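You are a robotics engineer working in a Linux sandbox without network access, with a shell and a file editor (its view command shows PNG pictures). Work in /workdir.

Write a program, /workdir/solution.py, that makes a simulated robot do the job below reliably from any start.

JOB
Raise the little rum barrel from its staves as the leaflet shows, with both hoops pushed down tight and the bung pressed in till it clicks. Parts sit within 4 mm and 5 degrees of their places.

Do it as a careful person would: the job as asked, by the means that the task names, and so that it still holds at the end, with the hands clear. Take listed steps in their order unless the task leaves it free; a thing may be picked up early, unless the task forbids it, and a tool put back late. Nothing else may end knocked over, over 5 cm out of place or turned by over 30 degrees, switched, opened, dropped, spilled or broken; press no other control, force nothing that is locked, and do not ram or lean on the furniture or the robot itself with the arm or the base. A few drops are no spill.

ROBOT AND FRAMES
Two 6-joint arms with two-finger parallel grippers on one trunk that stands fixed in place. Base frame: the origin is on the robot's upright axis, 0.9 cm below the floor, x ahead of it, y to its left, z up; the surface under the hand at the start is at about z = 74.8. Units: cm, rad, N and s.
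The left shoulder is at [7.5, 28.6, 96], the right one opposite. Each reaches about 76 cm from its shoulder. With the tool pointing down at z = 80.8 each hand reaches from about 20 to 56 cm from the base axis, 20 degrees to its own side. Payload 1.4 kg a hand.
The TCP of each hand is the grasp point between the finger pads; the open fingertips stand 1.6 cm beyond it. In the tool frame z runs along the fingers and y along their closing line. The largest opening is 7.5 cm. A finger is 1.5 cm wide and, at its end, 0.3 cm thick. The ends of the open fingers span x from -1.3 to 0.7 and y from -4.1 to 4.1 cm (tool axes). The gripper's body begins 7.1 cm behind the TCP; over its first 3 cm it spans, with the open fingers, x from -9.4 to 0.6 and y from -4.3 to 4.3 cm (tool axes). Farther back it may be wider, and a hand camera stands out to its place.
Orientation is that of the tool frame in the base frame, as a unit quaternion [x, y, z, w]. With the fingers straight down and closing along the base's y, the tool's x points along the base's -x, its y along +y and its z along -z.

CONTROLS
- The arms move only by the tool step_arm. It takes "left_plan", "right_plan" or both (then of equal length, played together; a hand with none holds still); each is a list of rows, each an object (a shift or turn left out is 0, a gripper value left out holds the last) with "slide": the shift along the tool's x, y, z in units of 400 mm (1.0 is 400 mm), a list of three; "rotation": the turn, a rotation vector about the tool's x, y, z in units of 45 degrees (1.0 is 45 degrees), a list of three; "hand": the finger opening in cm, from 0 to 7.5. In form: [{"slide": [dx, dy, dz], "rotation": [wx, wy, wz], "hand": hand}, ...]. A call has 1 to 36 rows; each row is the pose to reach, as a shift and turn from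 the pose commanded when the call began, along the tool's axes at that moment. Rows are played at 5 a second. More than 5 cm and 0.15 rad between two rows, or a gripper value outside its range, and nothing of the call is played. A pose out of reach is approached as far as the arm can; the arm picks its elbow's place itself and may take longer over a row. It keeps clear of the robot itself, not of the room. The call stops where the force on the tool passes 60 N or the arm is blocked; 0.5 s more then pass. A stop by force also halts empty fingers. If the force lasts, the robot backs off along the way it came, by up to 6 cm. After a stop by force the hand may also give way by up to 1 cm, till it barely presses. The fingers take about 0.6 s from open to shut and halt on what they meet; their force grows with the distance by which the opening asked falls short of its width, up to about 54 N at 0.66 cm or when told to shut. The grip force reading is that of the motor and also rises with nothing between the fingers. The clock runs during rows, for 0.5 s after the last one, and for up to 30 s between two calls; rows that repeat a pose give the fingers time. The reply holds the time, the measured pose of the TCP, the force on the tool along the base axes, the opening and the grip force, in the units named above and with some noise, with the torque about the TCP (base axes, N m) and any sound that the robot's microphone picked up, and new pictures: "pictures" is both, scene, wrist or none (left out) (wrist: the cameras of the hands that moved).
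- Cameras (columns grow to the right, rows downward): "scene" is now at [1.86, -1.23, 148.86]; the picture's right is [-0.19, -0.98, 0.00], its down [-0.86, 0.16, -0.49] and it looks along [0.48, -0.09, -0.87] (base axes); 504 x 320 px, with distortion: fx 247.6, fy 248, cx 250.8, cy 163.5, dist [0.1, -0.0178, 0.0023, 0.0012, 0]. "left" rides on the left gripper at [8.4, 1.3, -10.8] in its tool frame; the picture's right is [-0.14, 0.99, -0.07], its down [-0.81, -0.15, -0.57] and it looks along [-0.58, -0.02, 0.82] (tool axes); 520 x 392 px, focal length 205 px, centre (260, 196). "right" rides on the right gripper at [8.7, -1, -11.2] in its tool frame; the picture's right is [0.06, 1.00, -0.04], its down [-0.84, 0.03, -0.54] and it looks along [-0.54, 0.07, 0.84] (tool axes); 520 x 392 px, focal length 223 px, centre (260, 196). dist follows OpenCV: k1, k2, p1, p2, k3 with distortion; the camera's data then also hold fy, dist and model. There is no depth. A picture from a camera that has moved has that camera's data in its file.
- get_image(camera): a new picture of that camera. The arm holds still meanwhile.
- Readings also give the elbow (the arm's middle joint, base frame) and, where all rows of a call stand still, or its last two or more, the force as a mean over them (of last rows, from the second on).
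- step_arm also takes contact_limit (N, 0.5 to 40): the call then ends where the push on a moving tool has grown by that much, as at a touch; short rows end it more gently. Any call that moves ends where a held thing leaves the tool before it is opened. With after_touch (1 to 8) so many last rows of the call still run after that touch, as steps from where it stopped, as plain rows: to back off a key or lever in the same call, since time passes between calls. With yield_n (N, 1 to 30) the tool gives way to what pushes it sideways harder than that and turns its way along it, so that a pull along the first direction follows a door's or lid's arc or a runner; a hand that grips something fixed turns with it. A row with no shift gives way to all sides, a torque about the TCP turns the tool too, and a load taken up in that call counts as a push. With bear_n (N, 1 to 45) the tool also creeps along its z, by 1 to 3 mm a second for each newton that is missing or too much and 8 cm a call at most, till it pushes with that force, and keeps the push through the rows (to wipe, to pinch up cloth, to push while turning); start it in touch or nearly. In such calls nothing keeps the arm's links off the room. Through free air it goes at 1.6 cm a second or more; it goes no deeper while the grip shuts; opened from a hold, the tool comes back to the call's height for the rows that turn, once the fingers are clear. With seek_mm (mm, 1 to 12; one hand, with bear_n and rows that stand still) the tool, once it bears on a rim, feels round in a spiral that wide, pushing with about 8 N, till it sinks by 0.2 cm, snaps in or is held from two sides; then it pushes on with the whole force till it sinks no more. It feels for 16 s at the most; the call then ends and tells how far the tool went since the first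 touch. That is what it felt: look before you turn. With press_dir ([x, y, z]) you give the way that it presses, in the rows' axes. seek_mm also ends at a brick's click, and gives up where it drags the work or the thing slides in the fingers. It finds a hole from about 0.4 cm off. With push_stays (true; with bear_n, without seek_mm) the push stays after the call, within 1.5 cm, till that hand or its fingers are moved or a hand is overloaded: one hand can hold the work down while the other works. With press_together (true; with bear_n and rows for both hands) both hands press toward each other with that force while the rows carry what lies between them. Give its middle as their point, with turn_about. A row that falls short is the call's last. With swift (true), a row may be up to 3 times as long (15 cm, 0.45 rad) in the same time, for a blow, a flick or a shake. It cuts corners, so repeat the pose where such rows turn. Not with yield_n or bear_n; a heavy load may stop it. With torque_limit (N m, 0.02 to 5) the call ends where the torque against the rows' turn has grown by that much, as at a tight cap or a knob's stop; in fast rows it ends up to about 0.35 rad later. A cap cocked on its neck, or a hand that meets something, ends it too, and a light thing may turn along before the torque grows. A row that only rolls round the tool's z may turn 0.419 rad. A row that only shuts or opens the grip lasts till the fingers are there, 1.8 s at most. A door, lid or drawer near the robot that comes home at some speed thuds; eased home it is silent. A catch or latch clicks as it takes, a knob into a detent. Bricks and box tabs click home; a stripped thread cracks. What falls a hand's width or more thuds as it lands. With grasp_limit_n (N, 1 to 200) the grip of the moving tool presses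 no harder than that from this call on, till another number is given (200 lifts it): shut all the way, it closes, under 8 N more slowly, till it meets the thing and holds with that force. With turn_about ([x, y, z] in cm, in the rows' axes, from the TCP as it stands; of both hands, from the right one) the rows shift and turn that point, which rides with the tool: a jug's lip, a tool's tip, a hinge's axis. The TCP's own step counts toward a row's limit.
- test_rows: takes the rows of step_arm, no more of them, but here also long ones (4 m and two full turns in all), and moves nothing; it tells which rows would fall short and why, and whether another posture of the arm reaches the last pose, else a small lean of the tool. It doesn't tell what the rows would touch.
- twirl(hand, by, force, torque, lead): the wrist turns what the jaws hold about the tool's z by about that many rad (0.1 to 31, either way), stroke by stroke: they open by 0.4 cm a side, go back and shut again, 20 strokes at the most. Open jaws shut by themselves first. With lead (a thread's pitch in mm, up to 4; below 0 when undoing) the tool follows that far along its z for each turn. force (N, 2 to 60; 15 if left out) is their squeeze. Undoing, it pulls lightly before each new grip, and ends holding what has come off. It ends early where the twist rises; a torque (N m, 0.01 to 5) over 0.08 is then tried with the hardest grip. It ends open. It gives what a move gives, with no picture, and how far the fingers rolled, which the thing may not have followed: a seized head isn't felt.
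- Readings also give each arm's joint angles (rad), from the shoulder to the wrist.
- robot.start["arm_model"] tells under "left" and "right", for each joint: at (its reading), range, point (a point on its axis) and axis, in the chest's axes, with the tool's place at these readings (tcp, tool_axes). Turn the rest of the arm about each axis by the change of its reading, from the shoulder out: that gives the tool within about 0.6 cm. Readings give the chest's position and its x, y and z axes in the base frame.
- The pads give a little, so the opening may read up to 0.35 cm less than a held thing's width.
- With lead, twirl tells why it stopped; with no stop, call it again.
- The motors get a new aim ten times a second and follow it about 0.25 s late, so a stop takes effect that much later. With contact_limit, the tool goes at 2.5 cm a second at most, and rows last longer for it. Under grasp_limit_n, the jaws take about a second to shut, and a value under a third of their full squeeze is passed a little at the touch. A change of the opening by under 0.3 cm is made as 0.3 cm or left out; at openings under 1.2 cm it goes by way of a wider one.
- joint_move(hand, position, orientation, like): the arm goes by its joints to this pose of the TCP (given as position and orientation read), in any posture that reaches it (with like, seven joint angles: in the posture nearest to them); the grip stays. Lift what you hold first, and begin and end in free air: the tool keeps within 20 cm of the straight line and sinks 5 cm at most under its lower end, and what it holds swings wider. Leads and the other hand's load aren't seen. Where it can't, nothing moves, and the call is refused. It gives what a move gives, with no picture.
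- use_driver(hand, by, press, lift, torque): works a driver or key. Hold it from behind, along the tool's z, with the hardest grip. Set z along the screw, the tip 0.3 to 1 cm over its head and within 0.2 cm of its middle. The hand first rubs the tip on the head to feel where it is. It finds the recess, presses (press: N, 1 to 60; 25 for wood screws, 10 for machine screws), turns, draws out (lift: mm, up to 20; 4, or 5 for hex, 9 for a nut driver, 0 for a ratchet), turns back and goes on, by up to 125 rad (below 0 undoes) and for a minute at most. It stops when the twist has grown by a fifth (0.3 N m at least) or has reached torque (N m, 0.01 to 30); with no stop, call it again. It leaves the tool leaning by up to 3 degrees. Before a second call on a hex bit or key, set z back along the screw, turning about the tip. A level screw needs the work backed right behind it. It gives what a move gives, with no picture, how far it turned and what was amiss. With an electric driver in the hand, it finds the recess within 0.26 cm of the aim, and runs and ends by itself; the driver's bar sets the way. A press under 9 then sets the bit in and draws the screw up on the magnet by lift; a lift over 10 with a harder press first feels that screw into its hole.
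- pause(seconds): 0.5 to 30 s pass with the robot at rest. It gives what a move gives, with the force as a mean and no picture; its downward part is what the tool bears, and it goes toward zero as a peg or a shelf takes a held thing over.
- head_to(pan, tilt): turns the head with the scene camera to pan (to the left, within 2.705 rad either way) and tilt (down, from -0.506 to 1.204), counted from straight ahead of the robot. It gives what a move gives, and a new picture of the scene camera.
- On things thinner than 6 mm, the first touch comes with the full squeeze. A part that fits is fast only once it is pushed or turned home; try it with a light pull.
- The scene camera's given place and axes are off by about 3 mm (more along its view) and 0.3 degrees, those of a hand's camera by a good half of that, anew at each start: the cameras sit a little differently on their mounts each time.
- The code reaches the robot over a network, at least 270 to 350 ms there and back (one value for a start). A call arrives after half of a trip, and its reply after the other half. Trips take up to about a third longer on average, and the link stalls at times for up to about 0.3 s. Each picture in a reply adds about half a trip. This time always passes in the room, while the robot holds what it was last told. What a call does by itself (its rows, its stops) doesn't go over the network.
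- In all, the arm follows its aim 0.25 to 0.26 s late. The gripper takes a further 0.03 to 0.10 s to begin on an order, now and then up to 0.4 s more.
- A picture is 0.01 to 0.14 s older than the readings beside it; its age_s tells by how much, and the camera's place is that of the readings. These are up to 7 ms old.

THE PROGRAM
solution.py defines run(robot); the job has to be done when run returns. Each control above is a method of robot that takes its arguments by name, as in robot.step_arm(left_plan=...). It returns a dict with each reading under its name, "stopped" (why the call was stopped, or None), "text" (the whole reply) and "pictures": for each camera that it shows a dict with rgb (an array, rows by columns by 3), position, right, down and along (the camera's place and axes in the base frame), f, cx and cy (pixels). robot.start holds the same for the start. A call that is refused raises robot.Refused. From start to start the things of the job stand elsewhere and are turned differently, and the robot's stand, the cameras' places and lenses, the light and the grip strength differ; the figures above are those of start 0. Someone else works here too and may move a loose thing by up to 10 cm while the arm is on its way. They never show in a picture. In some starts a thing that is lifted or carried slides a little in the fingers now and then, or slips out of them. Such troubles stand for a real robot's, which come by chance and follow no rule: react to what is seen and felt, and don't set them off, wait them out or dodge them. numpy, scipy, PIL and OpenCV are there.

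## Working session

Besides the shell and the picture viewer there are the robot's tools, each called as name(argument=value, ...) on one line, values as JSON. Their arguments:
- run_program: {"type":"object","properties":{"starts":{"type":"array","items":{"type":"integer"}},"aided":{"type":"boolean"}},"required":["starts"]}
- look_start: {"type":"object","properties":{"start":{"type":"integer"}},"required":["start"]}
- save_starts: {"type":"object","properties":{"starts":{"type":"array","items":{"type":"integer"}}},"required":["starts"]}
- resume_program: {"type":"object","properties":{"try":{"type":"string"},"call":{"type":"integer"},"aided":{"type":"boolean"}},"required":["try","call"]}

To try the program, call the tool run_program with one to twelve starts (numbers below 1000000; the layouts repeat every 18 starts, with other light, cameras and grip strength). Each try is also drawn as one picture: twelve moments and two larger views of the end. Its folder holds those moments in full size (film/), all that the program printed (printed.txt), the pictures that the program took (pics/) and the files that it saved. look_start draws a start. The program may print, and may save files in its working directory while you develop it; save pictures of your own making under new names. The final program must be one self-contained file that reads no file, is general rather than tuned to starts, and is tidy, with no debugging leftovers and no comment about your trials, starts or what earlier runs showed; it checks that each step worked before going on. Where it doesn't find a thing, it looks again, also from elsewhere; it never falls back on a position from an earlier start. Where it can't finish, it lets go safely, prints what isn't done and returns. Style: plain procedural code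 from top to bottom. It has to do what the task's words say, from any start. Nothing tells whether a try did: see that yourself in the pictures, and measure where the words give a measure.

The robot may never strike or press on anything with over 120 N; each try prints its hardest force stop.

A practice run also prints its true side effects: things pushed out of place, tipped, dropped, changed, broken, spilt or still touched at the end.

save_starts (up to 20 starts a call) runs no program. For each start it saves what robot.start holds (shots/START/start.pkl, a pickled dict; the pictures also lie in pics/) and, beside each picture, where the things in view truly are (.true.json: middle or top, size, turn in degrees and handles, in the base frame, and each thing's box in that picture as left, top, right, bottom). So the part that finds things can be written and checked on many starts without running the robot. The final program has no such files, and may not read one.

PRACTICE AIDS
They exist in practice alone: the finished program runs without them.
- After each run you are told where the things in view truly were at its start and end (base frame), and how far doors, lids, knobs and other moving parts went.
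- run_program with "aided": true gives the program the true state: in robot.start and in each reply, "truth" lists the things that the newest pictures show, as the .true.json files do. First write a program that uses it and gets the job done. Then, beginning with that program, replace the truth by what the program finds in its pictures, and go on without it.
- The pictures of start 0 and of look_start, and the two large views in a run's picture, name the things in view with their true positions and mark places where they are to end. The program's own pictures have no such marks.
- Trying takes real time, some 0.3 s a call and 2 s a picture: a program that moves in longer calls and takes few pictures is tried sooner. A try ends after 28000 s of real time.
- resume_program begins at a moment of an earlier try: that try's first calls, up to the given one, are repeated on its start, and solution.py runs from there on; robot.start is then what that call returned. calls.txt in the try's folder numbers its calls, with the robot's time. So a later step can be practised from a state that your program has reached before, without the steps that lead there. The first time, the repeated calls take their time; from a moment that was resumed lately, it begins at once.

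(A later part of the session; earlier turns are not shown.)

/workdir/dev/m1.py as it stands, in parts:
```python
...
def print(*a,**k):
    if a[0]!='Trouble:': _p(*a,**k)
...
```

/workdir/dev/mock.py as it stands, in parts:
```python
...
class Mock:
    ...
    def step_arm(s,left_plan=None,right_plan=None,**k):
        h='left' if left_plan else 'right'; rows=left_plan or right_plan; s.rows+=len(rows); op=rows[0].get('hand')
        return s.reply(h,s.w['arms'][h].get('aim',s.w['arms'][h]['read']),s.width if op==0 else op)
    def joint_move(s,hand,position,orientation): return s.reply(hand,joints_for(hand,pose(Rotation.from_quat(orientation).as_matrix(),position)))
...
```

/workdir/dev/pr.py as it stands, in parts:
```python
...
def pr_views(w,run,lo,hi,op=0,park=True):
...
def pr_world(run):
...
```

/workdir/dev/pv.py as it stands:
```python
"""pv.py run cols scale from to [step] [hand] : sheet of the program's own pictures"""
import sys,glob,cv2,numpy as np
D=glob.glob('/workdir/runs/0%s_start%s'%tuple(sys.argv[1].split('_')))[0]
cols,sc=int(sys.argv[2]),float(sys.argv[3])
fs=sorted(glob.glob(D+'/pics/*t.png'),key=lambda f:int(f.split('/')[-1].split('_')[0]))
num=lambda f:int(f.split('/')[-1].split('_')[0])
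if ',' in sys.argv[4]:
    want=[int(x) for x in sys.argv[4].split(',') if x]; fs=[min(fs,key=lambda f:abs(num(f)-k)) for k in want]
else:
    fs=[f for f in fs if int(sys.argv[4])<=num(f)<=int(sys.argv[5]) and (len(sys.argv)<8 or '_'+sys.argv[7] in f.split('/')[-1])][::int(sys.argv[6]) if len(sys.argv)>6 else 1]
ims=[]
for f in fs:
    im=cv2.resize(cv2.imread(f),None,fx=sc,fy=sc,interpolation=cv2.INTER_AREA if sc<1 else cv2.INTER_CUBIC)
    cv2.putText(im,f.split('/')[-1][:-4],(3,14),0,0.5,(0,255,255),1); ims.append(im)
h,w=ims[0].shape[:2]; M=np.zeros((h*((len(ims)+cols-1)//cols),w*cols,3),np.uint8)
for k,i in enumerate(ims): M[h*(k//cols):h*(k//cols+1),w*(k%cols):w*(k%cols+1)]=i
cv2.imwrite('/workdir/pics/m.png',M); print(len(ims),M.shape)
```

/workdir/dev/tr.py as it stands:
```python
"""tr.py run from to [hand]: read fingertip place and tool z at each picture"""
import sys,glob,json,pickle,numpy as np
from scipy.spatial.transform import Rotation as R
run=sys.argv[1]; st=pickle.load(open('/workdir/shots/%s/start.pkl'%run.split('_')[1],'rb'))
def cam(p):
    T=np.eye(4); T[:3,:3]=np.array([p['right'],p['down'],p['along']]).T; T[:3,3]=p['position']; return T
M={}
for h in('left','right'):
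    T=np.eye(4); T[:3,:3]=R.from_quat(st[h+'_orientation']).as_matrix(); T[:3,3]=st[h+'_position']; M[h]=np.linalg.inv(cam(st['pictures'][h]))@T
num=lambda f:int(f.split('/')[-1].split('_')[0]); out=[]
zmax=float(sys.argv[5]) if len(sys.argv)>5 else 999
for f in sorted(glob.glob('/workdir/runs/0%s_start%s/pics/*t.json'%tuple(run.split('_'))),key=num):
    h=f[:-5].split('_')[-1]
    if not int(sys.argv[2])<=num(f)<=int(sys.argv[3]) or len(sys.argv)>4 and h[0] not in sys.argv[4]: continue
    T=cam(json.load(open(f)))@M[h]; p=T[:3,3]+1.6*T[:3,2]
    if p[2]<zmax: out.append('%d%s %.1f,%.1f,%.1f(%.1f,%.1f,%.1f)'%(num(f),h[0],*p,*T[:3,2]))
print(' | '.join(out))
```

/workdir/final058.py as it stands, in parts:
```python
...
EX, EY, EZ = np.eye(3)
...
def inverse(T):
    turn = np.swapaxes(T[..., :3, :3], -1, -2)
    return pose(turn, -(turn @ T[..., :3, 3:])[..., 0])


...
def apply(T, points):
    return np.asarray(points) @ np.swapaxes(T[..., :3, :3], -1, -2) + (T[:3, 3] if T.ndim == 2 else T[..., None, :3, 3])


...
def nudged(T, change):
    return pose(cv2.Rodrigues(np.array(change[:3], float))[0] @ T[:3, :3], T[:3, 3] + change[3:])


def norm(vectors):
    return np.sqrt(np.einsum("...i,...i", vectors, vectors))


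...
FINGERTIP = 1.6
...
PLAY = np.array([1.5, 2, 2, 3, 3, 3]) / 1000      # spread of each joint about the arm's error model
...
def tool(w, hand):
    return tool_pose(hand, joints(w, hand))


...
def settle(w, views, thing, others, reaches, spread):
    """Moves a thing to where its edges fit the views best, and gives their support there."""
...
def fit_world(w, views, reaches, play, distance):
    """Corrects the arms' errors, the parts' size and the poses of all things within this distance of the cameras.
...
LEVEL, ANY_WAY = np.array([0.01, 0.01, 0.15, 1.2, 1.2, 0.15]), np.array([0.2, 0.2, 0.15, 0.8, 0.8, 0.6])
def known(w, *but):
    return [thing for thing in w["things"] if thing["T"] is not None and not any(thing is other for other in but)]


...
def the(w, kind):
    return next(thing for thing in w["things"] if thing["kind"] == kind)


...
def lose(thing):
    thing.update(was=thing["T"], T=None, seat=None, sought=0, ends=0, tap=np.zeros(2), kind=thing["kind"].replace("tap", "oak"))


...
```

View /workdir/pics/m.png

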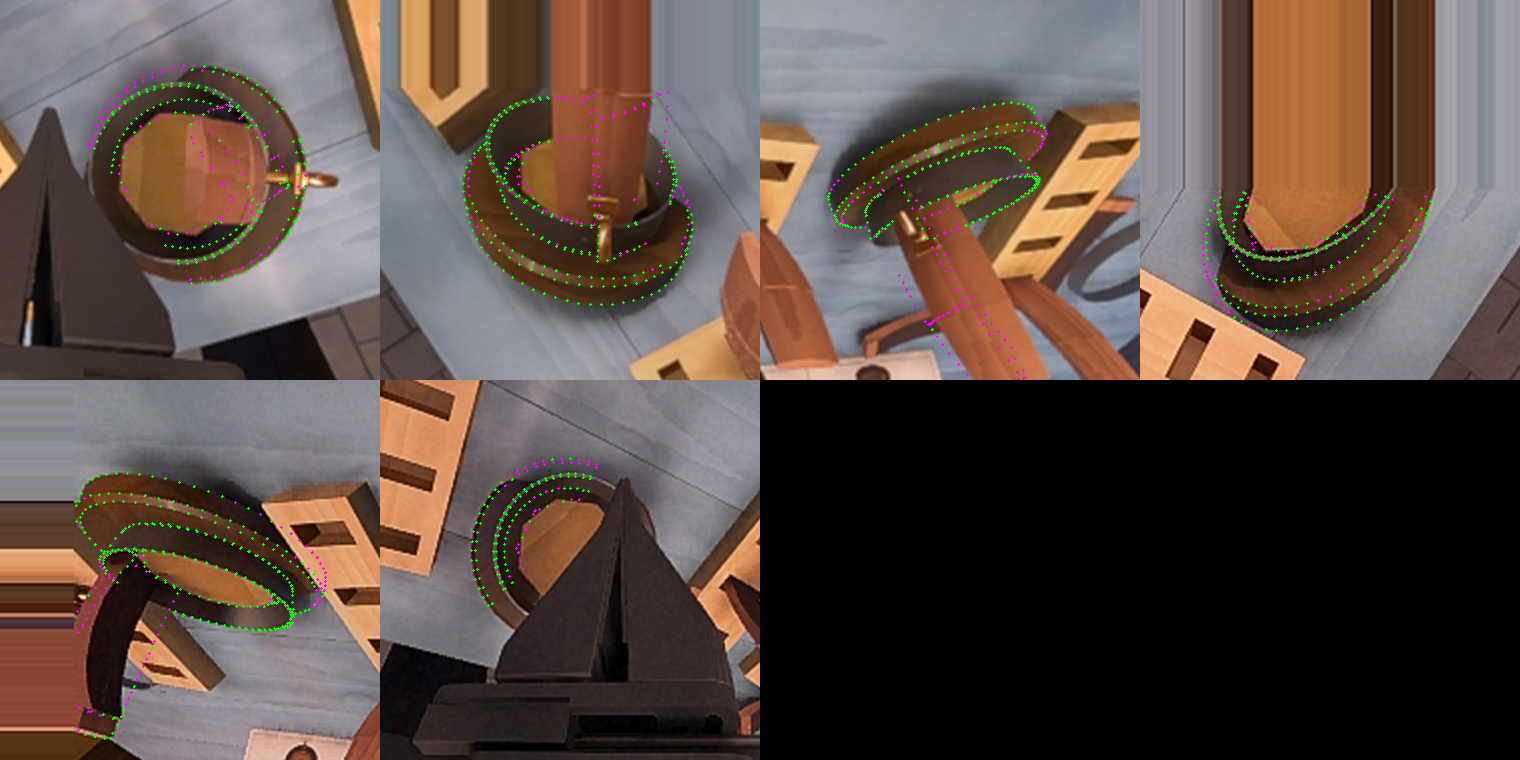

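```bash
cd /workdir; python dev/tr.py 59_179 395 460 lr 86; python dev/tr.py 59_174 50 420 lr 83; python dev/pv.py 59_179 6 0.5 405 440
```

```text
395l 39.0,31.1,74.7(0.1,0.3,-1.0) | 398l 38.7,30.4,78.1(0.1,0.3,-1.0) | 405l 50.0,-0.1,81.6(0.5,-0.1,-0.9) | 407l 51.4,-0.3,78.9(0.5,-0.1,-0.9) | 409l 52.4,-0.4,77.3(0.5,-0.1,-0.9) | 411l 52.4,-0.6,77.3(0.5,-0.1,-0.9) | 416l 41.8,1.8,77.4(0.4,-0.4,-0.9) | 418l 41.8,1.8,77.5(0.4,-0.4,-0.8) | 423l 40.6,3.7,80.1(0.4,-0.4,-0.9)
51l 33.9,-0.9,77.9(0.1,-0.2,-1.0) | 54l 34.1,-1.4,76.0(0.1,-0.2,-1.0) | 57l 34.3,-1.1,81.9(0.1,-0.2,-1.0) | 63l 45.3,41.8,78.8(0.2,0.0,-1.0) | 66l 45.5,41.3,77.0(0.2,0.2,-1.0) | 68l 45.7,41.4,75.8(0.2,0.2,-1.0) | 72l 44.9,40.8,78.9(0.2,0.2,-1.0) | 79r 54.5,-3.9,82.5(0.3,0.6,-0.8) | 81r 55.2,-2.2,79.9(0.3,0.5,-0.8) | 83r 55.7,-1.0,78.4(0.3,0.5,-0.8) | 86r 55.9,-0.9,78.4(0.3,0.5,-0.8) | 130l 54.8,44.3,78.6(0.2,-0.1,-1.0) | 132l 54.8,44.4,76.4(0.2,-0.1,-1.0) | 134l 54.6,44.6,75.0(0.2,-0.1,-1.0) | 138l 53.3,45.0,77.7(0.2,-0.1,-1.0) | 146r 48.6,-13.6,80.4(0.4,0.1,-0.9) | 148r 49.4,-13.5,78.5(0.4,0.1,-0.9) | 154r 41.6,-4.0,78.9(0.2,0.3,-0.9) | 156r 41.5,-4.1,79.1(0.2,0.3,-0.9) | 161r 40.7,-5.7,81.9(0.2,0.3,-0.9) | 330l 69.7,14.8,81.2(0.8,0.0,-0.6) | 332l 71.5,15.0,80.2(0.8,0.1,-0.6) | 334l 71.4,14.5,80.1(0.8,0.0,-0.6) | 407l 66.8,13.0,82.8(0.8,0.1,-0.5) | 409l 69.6,13.5,81.0(0.8,0.1,-0.5) | 411l 71.2,13.7,80.0(0.8,0.1,-0.5)
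11 (392, 1560, 3)
```

View /workdir/pics/m.png

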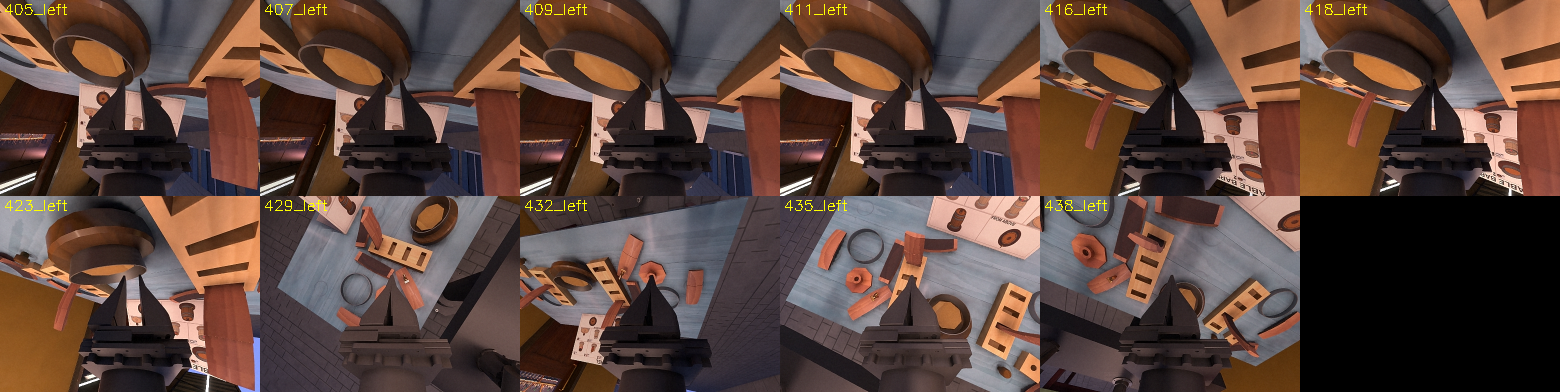

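```bash
cd /workdir && sed -n 395,412p runs/059_start179/calls.txt | tr '\n' ';'; python dev/tr.py 59_174 420 1290 lr 82; python dev/pv.py 59_174 6 0.5 156,161,170,200,300,500,600,650,700,750,800,850,900,950,1000,1050,1100,1200
```

```text
395 853.0 s step_arm;396 854.0 s joint_move;397 854.3 s get_image;398 857.7 s step_arm;399 858.7 s joint_move;400 859.0 s get_image;401 862.7 s step_arm;402 863.7 s joint_move;403 864.0 s get_image;404 872.2 s step_arm;405 873.2 s step_arm;406 874.2 s joint_move;407 874.5 s get_image;408 882.6 s step_arm;409 884.2 s step_arm;410 885.2 s joint_move;411 885.5 s get_image;412 889.5 s step_arm;056: gentle first close written
492l 68.8,11.5,81.1(0.8,0.1,-0.5) | 494l 70.5,11.7,80.2(0.8,0.1,-0.5) | 496l 70.5,11.5,80.1(0.8,0.1,-0.5) | 574l 57.6,20.5,81.1(0.4,0.3,-0.9) | 576l 59.1,21.6,78.7(0.4,0.3,-0.9) | 578l 60.0,22.1,77.0(0.4,0.3,-0.9) | 591l 64.0,7.9,79.6(0.9,-0.3,-0.4) | 594l 64.0,7.9,79.6(0.9,-0.3,-0.4) | 595r 65.4,-3.6,79.6(0.5,0.5,-0.7) | 597l 66.9,7.2,78.6(0.9,-0.3,-0.4) | 598r 65.4,-3.6,79.6(0.5,0.5,-0.7) | 600l 68.6,6.2,77.9(0.9,-0.3,-0.4) | 601r 65.4,-3.6,79.6(0.5,0.5,-0.7) | 603l 68.6,6.2,77.9(0.9,-0.3,-0.4) | 604r 65.4,-3.6,79.6(0.5,0.5,-0.7) | 660l 47.3,17.9,78.6(-0.0,0.0,-1.0) | 662l 47.2,17.6,76.2(-0.0,0.0,-1.0) | 665l 47.4,17.6,75.1(-0.0,0.0,-1.0) | 668l 47.2,17.6,78.4(-0.0,0.0,-1.0) | 673l 56.8,20.0,81.9(0.3,-0.2,-0.9) | 748l 59.0,13.9,79.7(0.3,-0.3,-0.9) | 750l 59.5,13.1,78.1(0.3,-0.3,-0.9) | 752l 59.3,13.3,78.0(0.3,-0.3,-0.9) | 830l 57.7,15.6,80.0(0.0,-0.3,-0.9) | 832l 58.1,14.9,78.6(0.1,-0.3,-0.9) | 834l 58.1,15.1,78.5(0.1,-0.3,-0.9) | 894l 61.0,11.5,82.0(0.5,0.0,-0.8) | 896l 62.6,11.9,79.4(0.5,0.0,-0.8) | 898l 63.5,12.0,77.6(0.5,0.0,-0.8) | 900l 63.6,11.8,77.6(0.5,0.0,-0.9) | 974l 58.7,21.1,79.7(0.2,0.3,-0.9) | 977l 59.3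,21.5,77.8(0.2,0.3,-0.9) | 1053l 58.2,20.4,79.2(0.2,0.2,-1.0) | 1055l 59.1,20.8,77.5(0.2,0.2,-1.0) | 1057l 59.0,20.6,77.4(0.2,0.2,-0.9) | 1131l 57.9,15.3,79.7(0.2,-0.4,-0.9) | 1133l 58.8,14.2,78.2(0.2,-0.4,-0.9) | 1135l 58.8,14.4,78.2(0.2,-0.4,-0.9) | 1209l 59.9,12.8,79.8(0.3,-0.2,-0.9) | 1211l 60.5,12.3,78.1(0.3,-0.2,-0.9) | 1213l 60.8,12.4,78.0(0.3,-0.2,-0.9) | 1288l 59.4,22.1,79.3(0.3,0.2,-0.9) | 1290l 60.2,22.1,77.4(0.3,0.2,-0.9)
18 (588, 1560, 3)
```

View /workdir/pics/m.png

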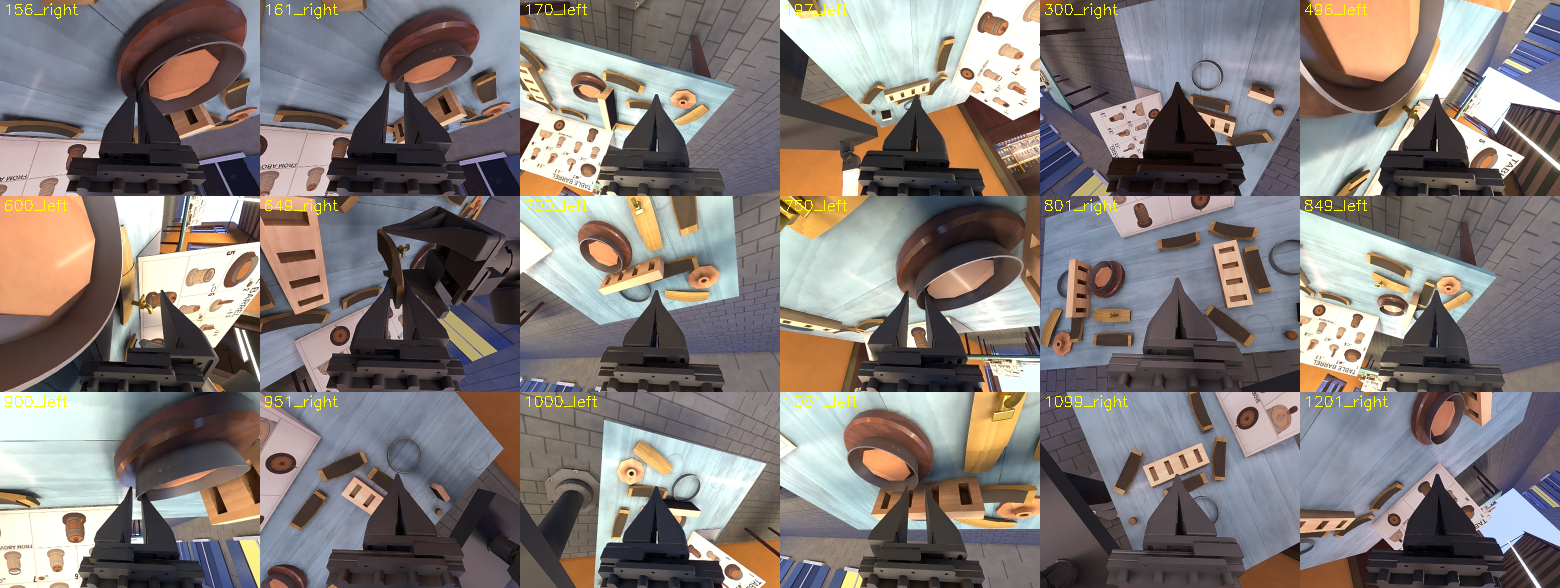

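```bash
cd /workdir && python dev/tr.py 59_174 161 420 lr 99; python dev/pv.py 59_174 6 0.5 165,170,175,180,185,200,210,225,240,255,270,285,310,325,332,345,360,409
```

```text
161r 40.7,-5.7,81.9(0.2,0.3,-0.9) | 170l 26.9,36.2,96.7(0.1,-0.1,-1.0) | 177l 53.2,7.3,97.7(0.3,0.1,-0.9) | 181l 47.9,37.4,96.6(0.0,0.4,-0.9) | 191l 31.6,-2.0,93.9(0.5,-0.3,-0.8) | 194l 43.7,-4.3,96.0(0.0,-0.4,-0.9) | 197l 50.3,8.0,98.8(0.2,-0.5,-0.8) | 206r 28.2,-39.7,96.9(0.2,0.1,-1.0) | 216r 43.8,-42.9,97.7(-0.1,-0.4,-0.9) | 226r 26.9,2.0,94.1(0.2,0.5,-0.9) | 230r 47.6,-9.9,98.9(0.2,0.6,-0.8) | 233r 44.0,2.8,95.9(0.1,0.3,-0.9) | 242l 26.0,37.8,95.7(0.1,-0.1,-1.0) | 248l 52.1,4.6,95.5(0.3,0.0,-1.0) | 252l 45.2,41.4,95.6(-0.2,0.4,-0.9) | 255l 46.0,47.8,97.9(0.2,0.1,-1.0) | 261l 31.5,-2.1,93.9(0.5,-0.3,-0.8) | 265l 43.7,-4.2,96.0(0.0,-0.4,-0.9) | 268l 50.1,8.2,98.6(0.2,-0.5,-0.9) | 271l 51.4,18.7,93.6(0.5,-0.2,-0.8) | 275l 60.2,0.1,98.0(0.7,0.0,-0.7) | 287r 27.6,-38.2,95.6(0.1,0.2,-1.0) | 303r 27.0,2.1,94.2(0.2,0.5,-0.9) | 307r 49.5,-10.1,98.1(0.1,0.4,-0.9) | 310r 44.1,2.8,95.8(0.1,0.3,-0.9) | 314r 53.2,11.0,97.7(0.5,0.3,-0.8) | 317r 61.7,-1.0,96.6(0.4,0.4,-0.8) | 321r 59.2,15.5,97.0(0.8,0.2,-0.5) | 328l 67.3,14.3,83.1(0.8,0.0,-0.6) | 330l 69.7,14.8,81.2(0.8,0.0,-0.6) | 332l 71.5,15.0,80.2(0.8,0.1,-0.6) | 334l 71.4,14.5,80.1(0.8,0.0,-0.6) | 347l 27.2,39.7,96.7(0.1,-0.0,-1.0) | 350l 51.4,5.3,95.9(0.2,0.0,-1.0) | 353l 46.1,38.3,96.3(-0.1,0.5,-0.9) | 356l 45.8,48.0,97.4(0.2,0.1,-1.0) | 362l 57.1,14.6,97.1(0.8,-0.2,-0.6) | 366l 64.1,5.6,94.6(0.7,0.1,-0.7) | 377r 26.9,-39.1,94.5(0.1,0.1,-1.0) | 380r 52.6,-6.3,94.8(0.3,-0.0,-1.0) | 400r 61.5,12.0,97.2(0.8,0.2,-0.5) | 407l 66.8,13.0,82.8(0.8,0.1,-0.5) | 409l 69.6,13.5,81.0(0.8,0.1,-0.5) | 411l 71.2,13.7,80.0(0.8,0.1,-0.5)
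18 (588, 1560, 3)
```

View /workdir/pics/m.png

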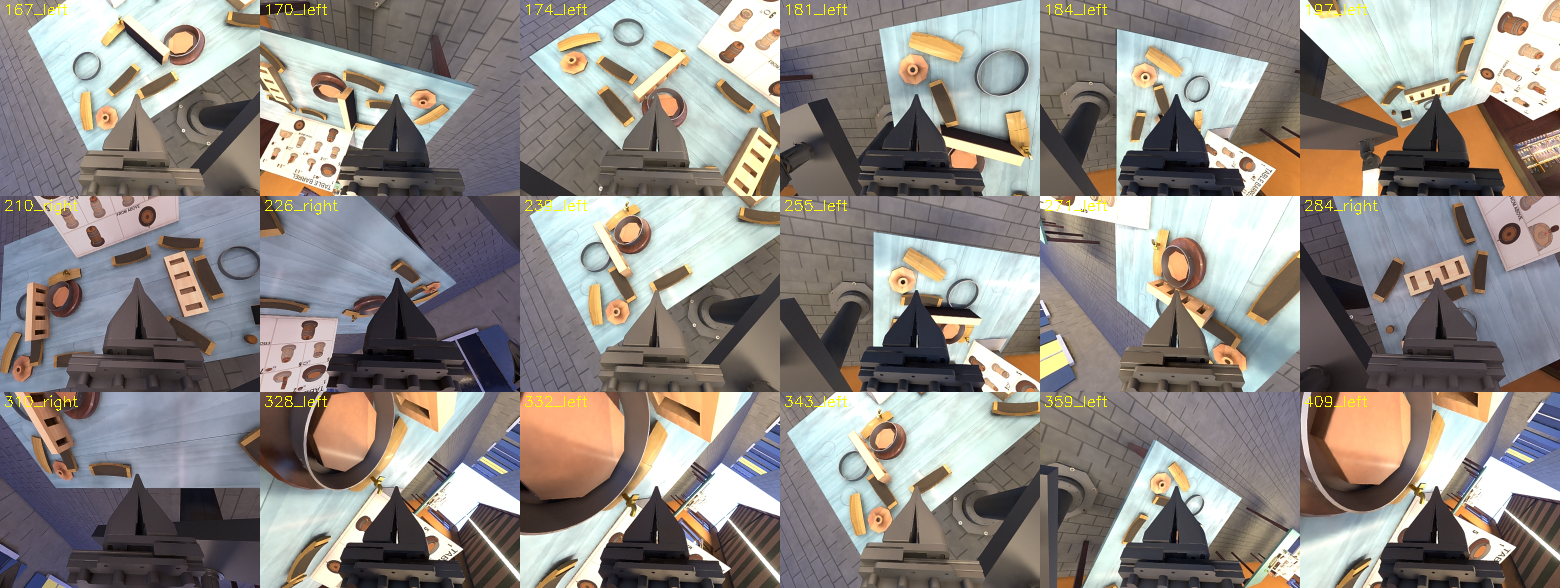

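```bash
cd /workdir; sed -n 365,397p runs/059_start179/calls.txt | tr '\n' ';'; echo; ls runs/059_start179/pics/*t.png | sed 's/.*\///' | sort -n | awk -F_ '$1<=423' | wc -l; grep get_image runs/059_start179/calls.txt | awk '$1>365&&$1<400{printf "%d:%d ",NR,$1}'; ls -d runs/*128; cat > /tmp/g3.py <<'E'
exec(open('/workdir/dev/pr.py').read())
for r,pre,nums in (('59_179',(405,411),(416,418,423)),('59_174',(143,148),(154,156,161))):
    w,_=pr_world(r); foot=the(w,'foot')
    for t in known(w):
        if t['kind'] not in ('foot','stave block','leaflet'): lose(t)
    V=pr_views(w,r,*pre,2.1); fit_world(w,V,(12,8,4,2),PLAY/2,42); h=V[-1]['hand']
    G=inverse(tool(w,h))@foot['T']; print(r,'pre',foot['T'][:3,3],np.degrees(foot['T'][:2,2]),foot['support'],'tip in foot',apply(inverse(G),FINGERTIP*EZ),norm(apply(inverse(G),FINGERTIP*EZ)[:2]))
    for n in nums:
        V=pr_views(w,r,n,n,0.3 if n!=nums[-1] else 1.8); R=[]
        if n!=nums[-1]: T0=tool(w,h)@G
        for k in range(25):
            g={'kind':'foot','T':nudged(T0,w['dice'].normal(0,[.12,.12,.1,1,1,.5])*(k>0))}; R.append((settle(w,V,g,[],(14,8,4,2),ANY_WAY*2),g['T']))
        s,T=max(R,key=lambda a:a[0]); print(n,'rigid',T0[:3,3],np.degrees(T0[:2,2]),'seen',T[:3,3],np.degrees(T[:2,2]),round(s,2),'tip',apply(tool(w,h),FINGERTIP*EZ))
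E
python /tmp/g3.py
```

```text
365 789.4 s step_arm;366 789.7 s get_image;367 790.9 s step_arm;368 791.1 s get_image;369 792.7 s step_arm;370 800.8 s step_arm;371 802.0 s step_arm;372 803.1 s step_arm;373 803.4 s get_image;374 805.0 s step_arm;375 805.3 s get_image;376 807.4 s step_arm;377 808.4 s joint_move;378 809.8 s step_arm;379 811.6 s step_arm;380 811.8 s get_image;381 819.0 s step_arm;382 819.9 s joint_move;383 824.4 s step_arm;384 825.4 s joint_move;385 825.7 s get_image;386 830.3 s step_arm;387 831.3 s joint_move;388 831.5 s get_image;389 838.8 s step_arm;390 839.7 s joint_move;391 840.0 s get_image;392 845.8 s step_arm;393 846.8 s joint_move;394 847.1 s get_image;395 853.0 s step_arm;396 854.0 s joint_move;397 854.3 s get_image;
131
125:366 126:368 127:373 128:375 129:380 130:385 131:388 132:391 133:394 134:397 runs/049_start128
runs/054_start128
runs/055_start128
runs/056_start128
59_179 pre [52.25 -7.62 74.3 ] [-0.04 -0.01] 0.8571264920210008 tip in foot [0.48 6.44 3.57] 6.454745331853126
416 rigid [38.4  -4.1  74.49] [-1.86  0.5 ] seen [38.34 -4.07 74.48] [-0.78 -0.01] 0.83 tip [41.73  1.39 78.12]
418 rigid [38.43 -4.16 74.61] [-3.08  1.41] seen [38.36 -4.12 74.61] [-1.89  0.97] 0.86 tip [41.7   1.38 78.22]
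423 rigid [38.43 -4.16 74.61] [-3.08  1.41] seen [36.2  -2.52 75.4 ] [-7.49  4.88] 0.22 tip [40.37  3.05 80.86]
59_174 pre [51.06 -8.96 75.02] [ 0.13 -0.09] 0.8962899958535875 tip in foot [-1.1  -5.46  3.11] 5.574428292742049
154 rigid [39.11 -0.24 75.22] [-1.47 -0.07] seen [38.9  -0.35 75.23] [-0.46  0.38] 0.88 tip [41.7  -5.13 78.39]
156 rigid [39.14 -0.21 75.41] [-3.01 -0.93] seen [38.88 -0.33 75.41] [-1.7  -0.53] 0.9 tip [41.58 -5.19 78.56]
161 rigid [39.14 -0.21 75.41] [-3.01 -0.93] seen [39.33 -0.21 73.87] [11.94  9.55] 0.84 tip [40.65 -6.54 81.4 ]
```

```bash
cd /workdir && cat runs/049_start128/printed.txt | head -5; cat > solution.py <<'E'
def show(tag, r):
    f=[t for t in r.get("truth",[]) if t["name"]=="barrel foot"]
    print(tag, r["clock"] if "clock" in r else "", [(t["centre"],t["tilt"],t["foot_top_z"]) for t in f], r["left_position"], r["left_opening"], r["left_wrist_force"], [l for l in r["text"].split("\n") if "sound" in l or "heard" in l], r.get("stopped"))
def run(robot):
    show("start", robot.start)
    show("open", robot.step_arm(left_plan=[{"hand": max(0.3, robot.start["left_opening"])+1.5}, {}], grasp_limit_n=200))
    for k in range(4):
        show("back", robot.step_arm(left_plan=[{"slide": [0,0,-0.9/40]}]))
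    show("look", robot.get_image(camera="left"))
E
```

```text
Trouble: the left hand missed its grip on the tap stave
Trouble: no foot was found
Trouble: the foot slipped out of the left hand
Trouble: the foot slipped out of the left hand
Trouble: the foot slipped out of the left hand
```

resume_program(try="059_start179", call=377, aided=true)

```text
start 179: the program crashed; ended at 814 s after 6 calls; force stops 0; side effects: none; picture: runs/061_start179/film.png
truly, at the start (base frame, cm): barrel foot middle [52.3, -7.1, 76.5], turned 5.0 degrees; tap stave middle [33.4, 23.1, 76.8], turned 57.0 degrees; oak stave middle [63.5, 10.7, 75.0], turned -159.0 degrees; oak stave middle [50.8, 22.3, 75.0], turned 92.0 degrees; oak stave middle [52.4, 14.2, 83.1], turned -82.0 degrees; oak stave middle [30.6, -16.8, 75.6], turned 157.0 degrees; oak stave middle [43.7, -21.4, 83.1], turned -94.0 degrees; oak stave middle [32.2, -42.4, 75.0], turned 40.0 degrees; oak stave middle [57.8, -16.8, 77.1], turned -68.0 degrees; wide hoop middle [52.6, 35.1, 74.6], turned -71.0 degrees; small hoop middle [57.7, -35.9, 74.5], turned 15.0 degrees; barrel head middle [33.8, -10.0, 75.0], turned 171.0 degrees; barrel bung middle [31.5, -26.8, 75.2], turned -40.0 degrees; stave block middle [44.3, 13.1, 75.4], turned -82.0 degrees; stave block middle [47.4, -21.7, 75.4], turned -94.0 degrees; bung block middle [36.6, -34.4, 74.9], turned -102.0 degrees
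truly, at the end (base frame, cm): barrel foot middle [40.3, -2.9, 76.5], turned -29.0 degrees; tap stave middle [33.4, 23.1, 76.8], turned 57.0 degrees; oak stave middle [63.5, 10.7, 75.0], turned -159.0 degrees; oak stave middle [50.8, 22.3, 75.0], turned 92.0 degrees; oak stave middle [52.4, 14.2, 83.1], turned -82.0 degrees; oak stave middle [43.6, -21.5, 83.1], turned -94.0 degrees; oak stave middle [32.2, -42.4, 75.0], turned 40.0 degrees; oak stave middle [51.1, -47.1, 74.9], turned -97.0 degrees; wide hoop middle [52.6, 35.1, 74.6], turned -71.0 degrees; small hoop middle [57.7, -35.9, 74.5], turned 15.0 degrees; barrel head middle [39.1, 31.1, 75.0], turned -68.0 degrees; barrel bung middle [31.5, -26.8, 75.2], turned -40.0 degrees; stave block middle [44.3, 13.1, 75.4], turned -82.0 degrees; stave block middle [47.4, -21.7, 75.4], turned -94.0 degrees; bung block middle [36.6, -34.4, 74.9], turned -102.0 degrees; leaflet middle [80.5, -2.9, 86.3], turned -88.0 degrees
start 808.4 [([38.4, -3.5, 76.6], 1, [73.6, 79.6])] [41.23, 2.82, 78.69] 0.32 [-0.9, 0.1, -0.6] [] None
open 809.8 [([38.5, -3.5, 75.7], 0, [73.0, 78.5])] [41.29, 2.72, 78.76] 1.82 [0.8, -0.7, 0.6] [] None
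back 810.8 [([40.3, -2.9, 76.5], 25, [68.6, 84.4])] [41.28, 3.12, 79.14] 1.82 [3.8, -3.3, -3.3] [] None
back 811.7 [([40.3, -2.9, 76.5], 25, [68.6, 84.4])] [40.99, 3.22, 80.06] 1.82 [2.3, -2.6, -1.3] [] None
back 812.7 [([40.3, -2.9, 76.5], 25, [68.6, 84.4])] [40.62, 3.51, 80.8] 1.82 [2.4, -2.1, -1.1] [] None
back 813.7 [([40.3, -2.9, 76.5], 25, [68.6, 84.4])] [40.24, 3.85, 81.61] 1.82 [2.6, -2.4, -1.6] [] None
Traceback (most recent call last):
  File "solution.py", line 9, in run
    show("look", robot.get_image(camera="left"))
    ~~~~^^^^^^^^^^^^^^^^^^^^^^^^^^^^^^^^^^^^^^^^
  File "solution.py", line 3, in show
    print(tag, r["clock"] if "clock" in r else "", [(t["centre"],t["tilt"],t["foot_top_z"]) for t in f], r["left_position"], r["left_opening"], r["left_wrist_force"], [l for l in r["text"].split("\n") if "sound" in l or "heard" in l], r.get("stopped"))
                                                                                                         ~^^^^^^^^^^^^^^^^^
KeyError: 'left_position'
```

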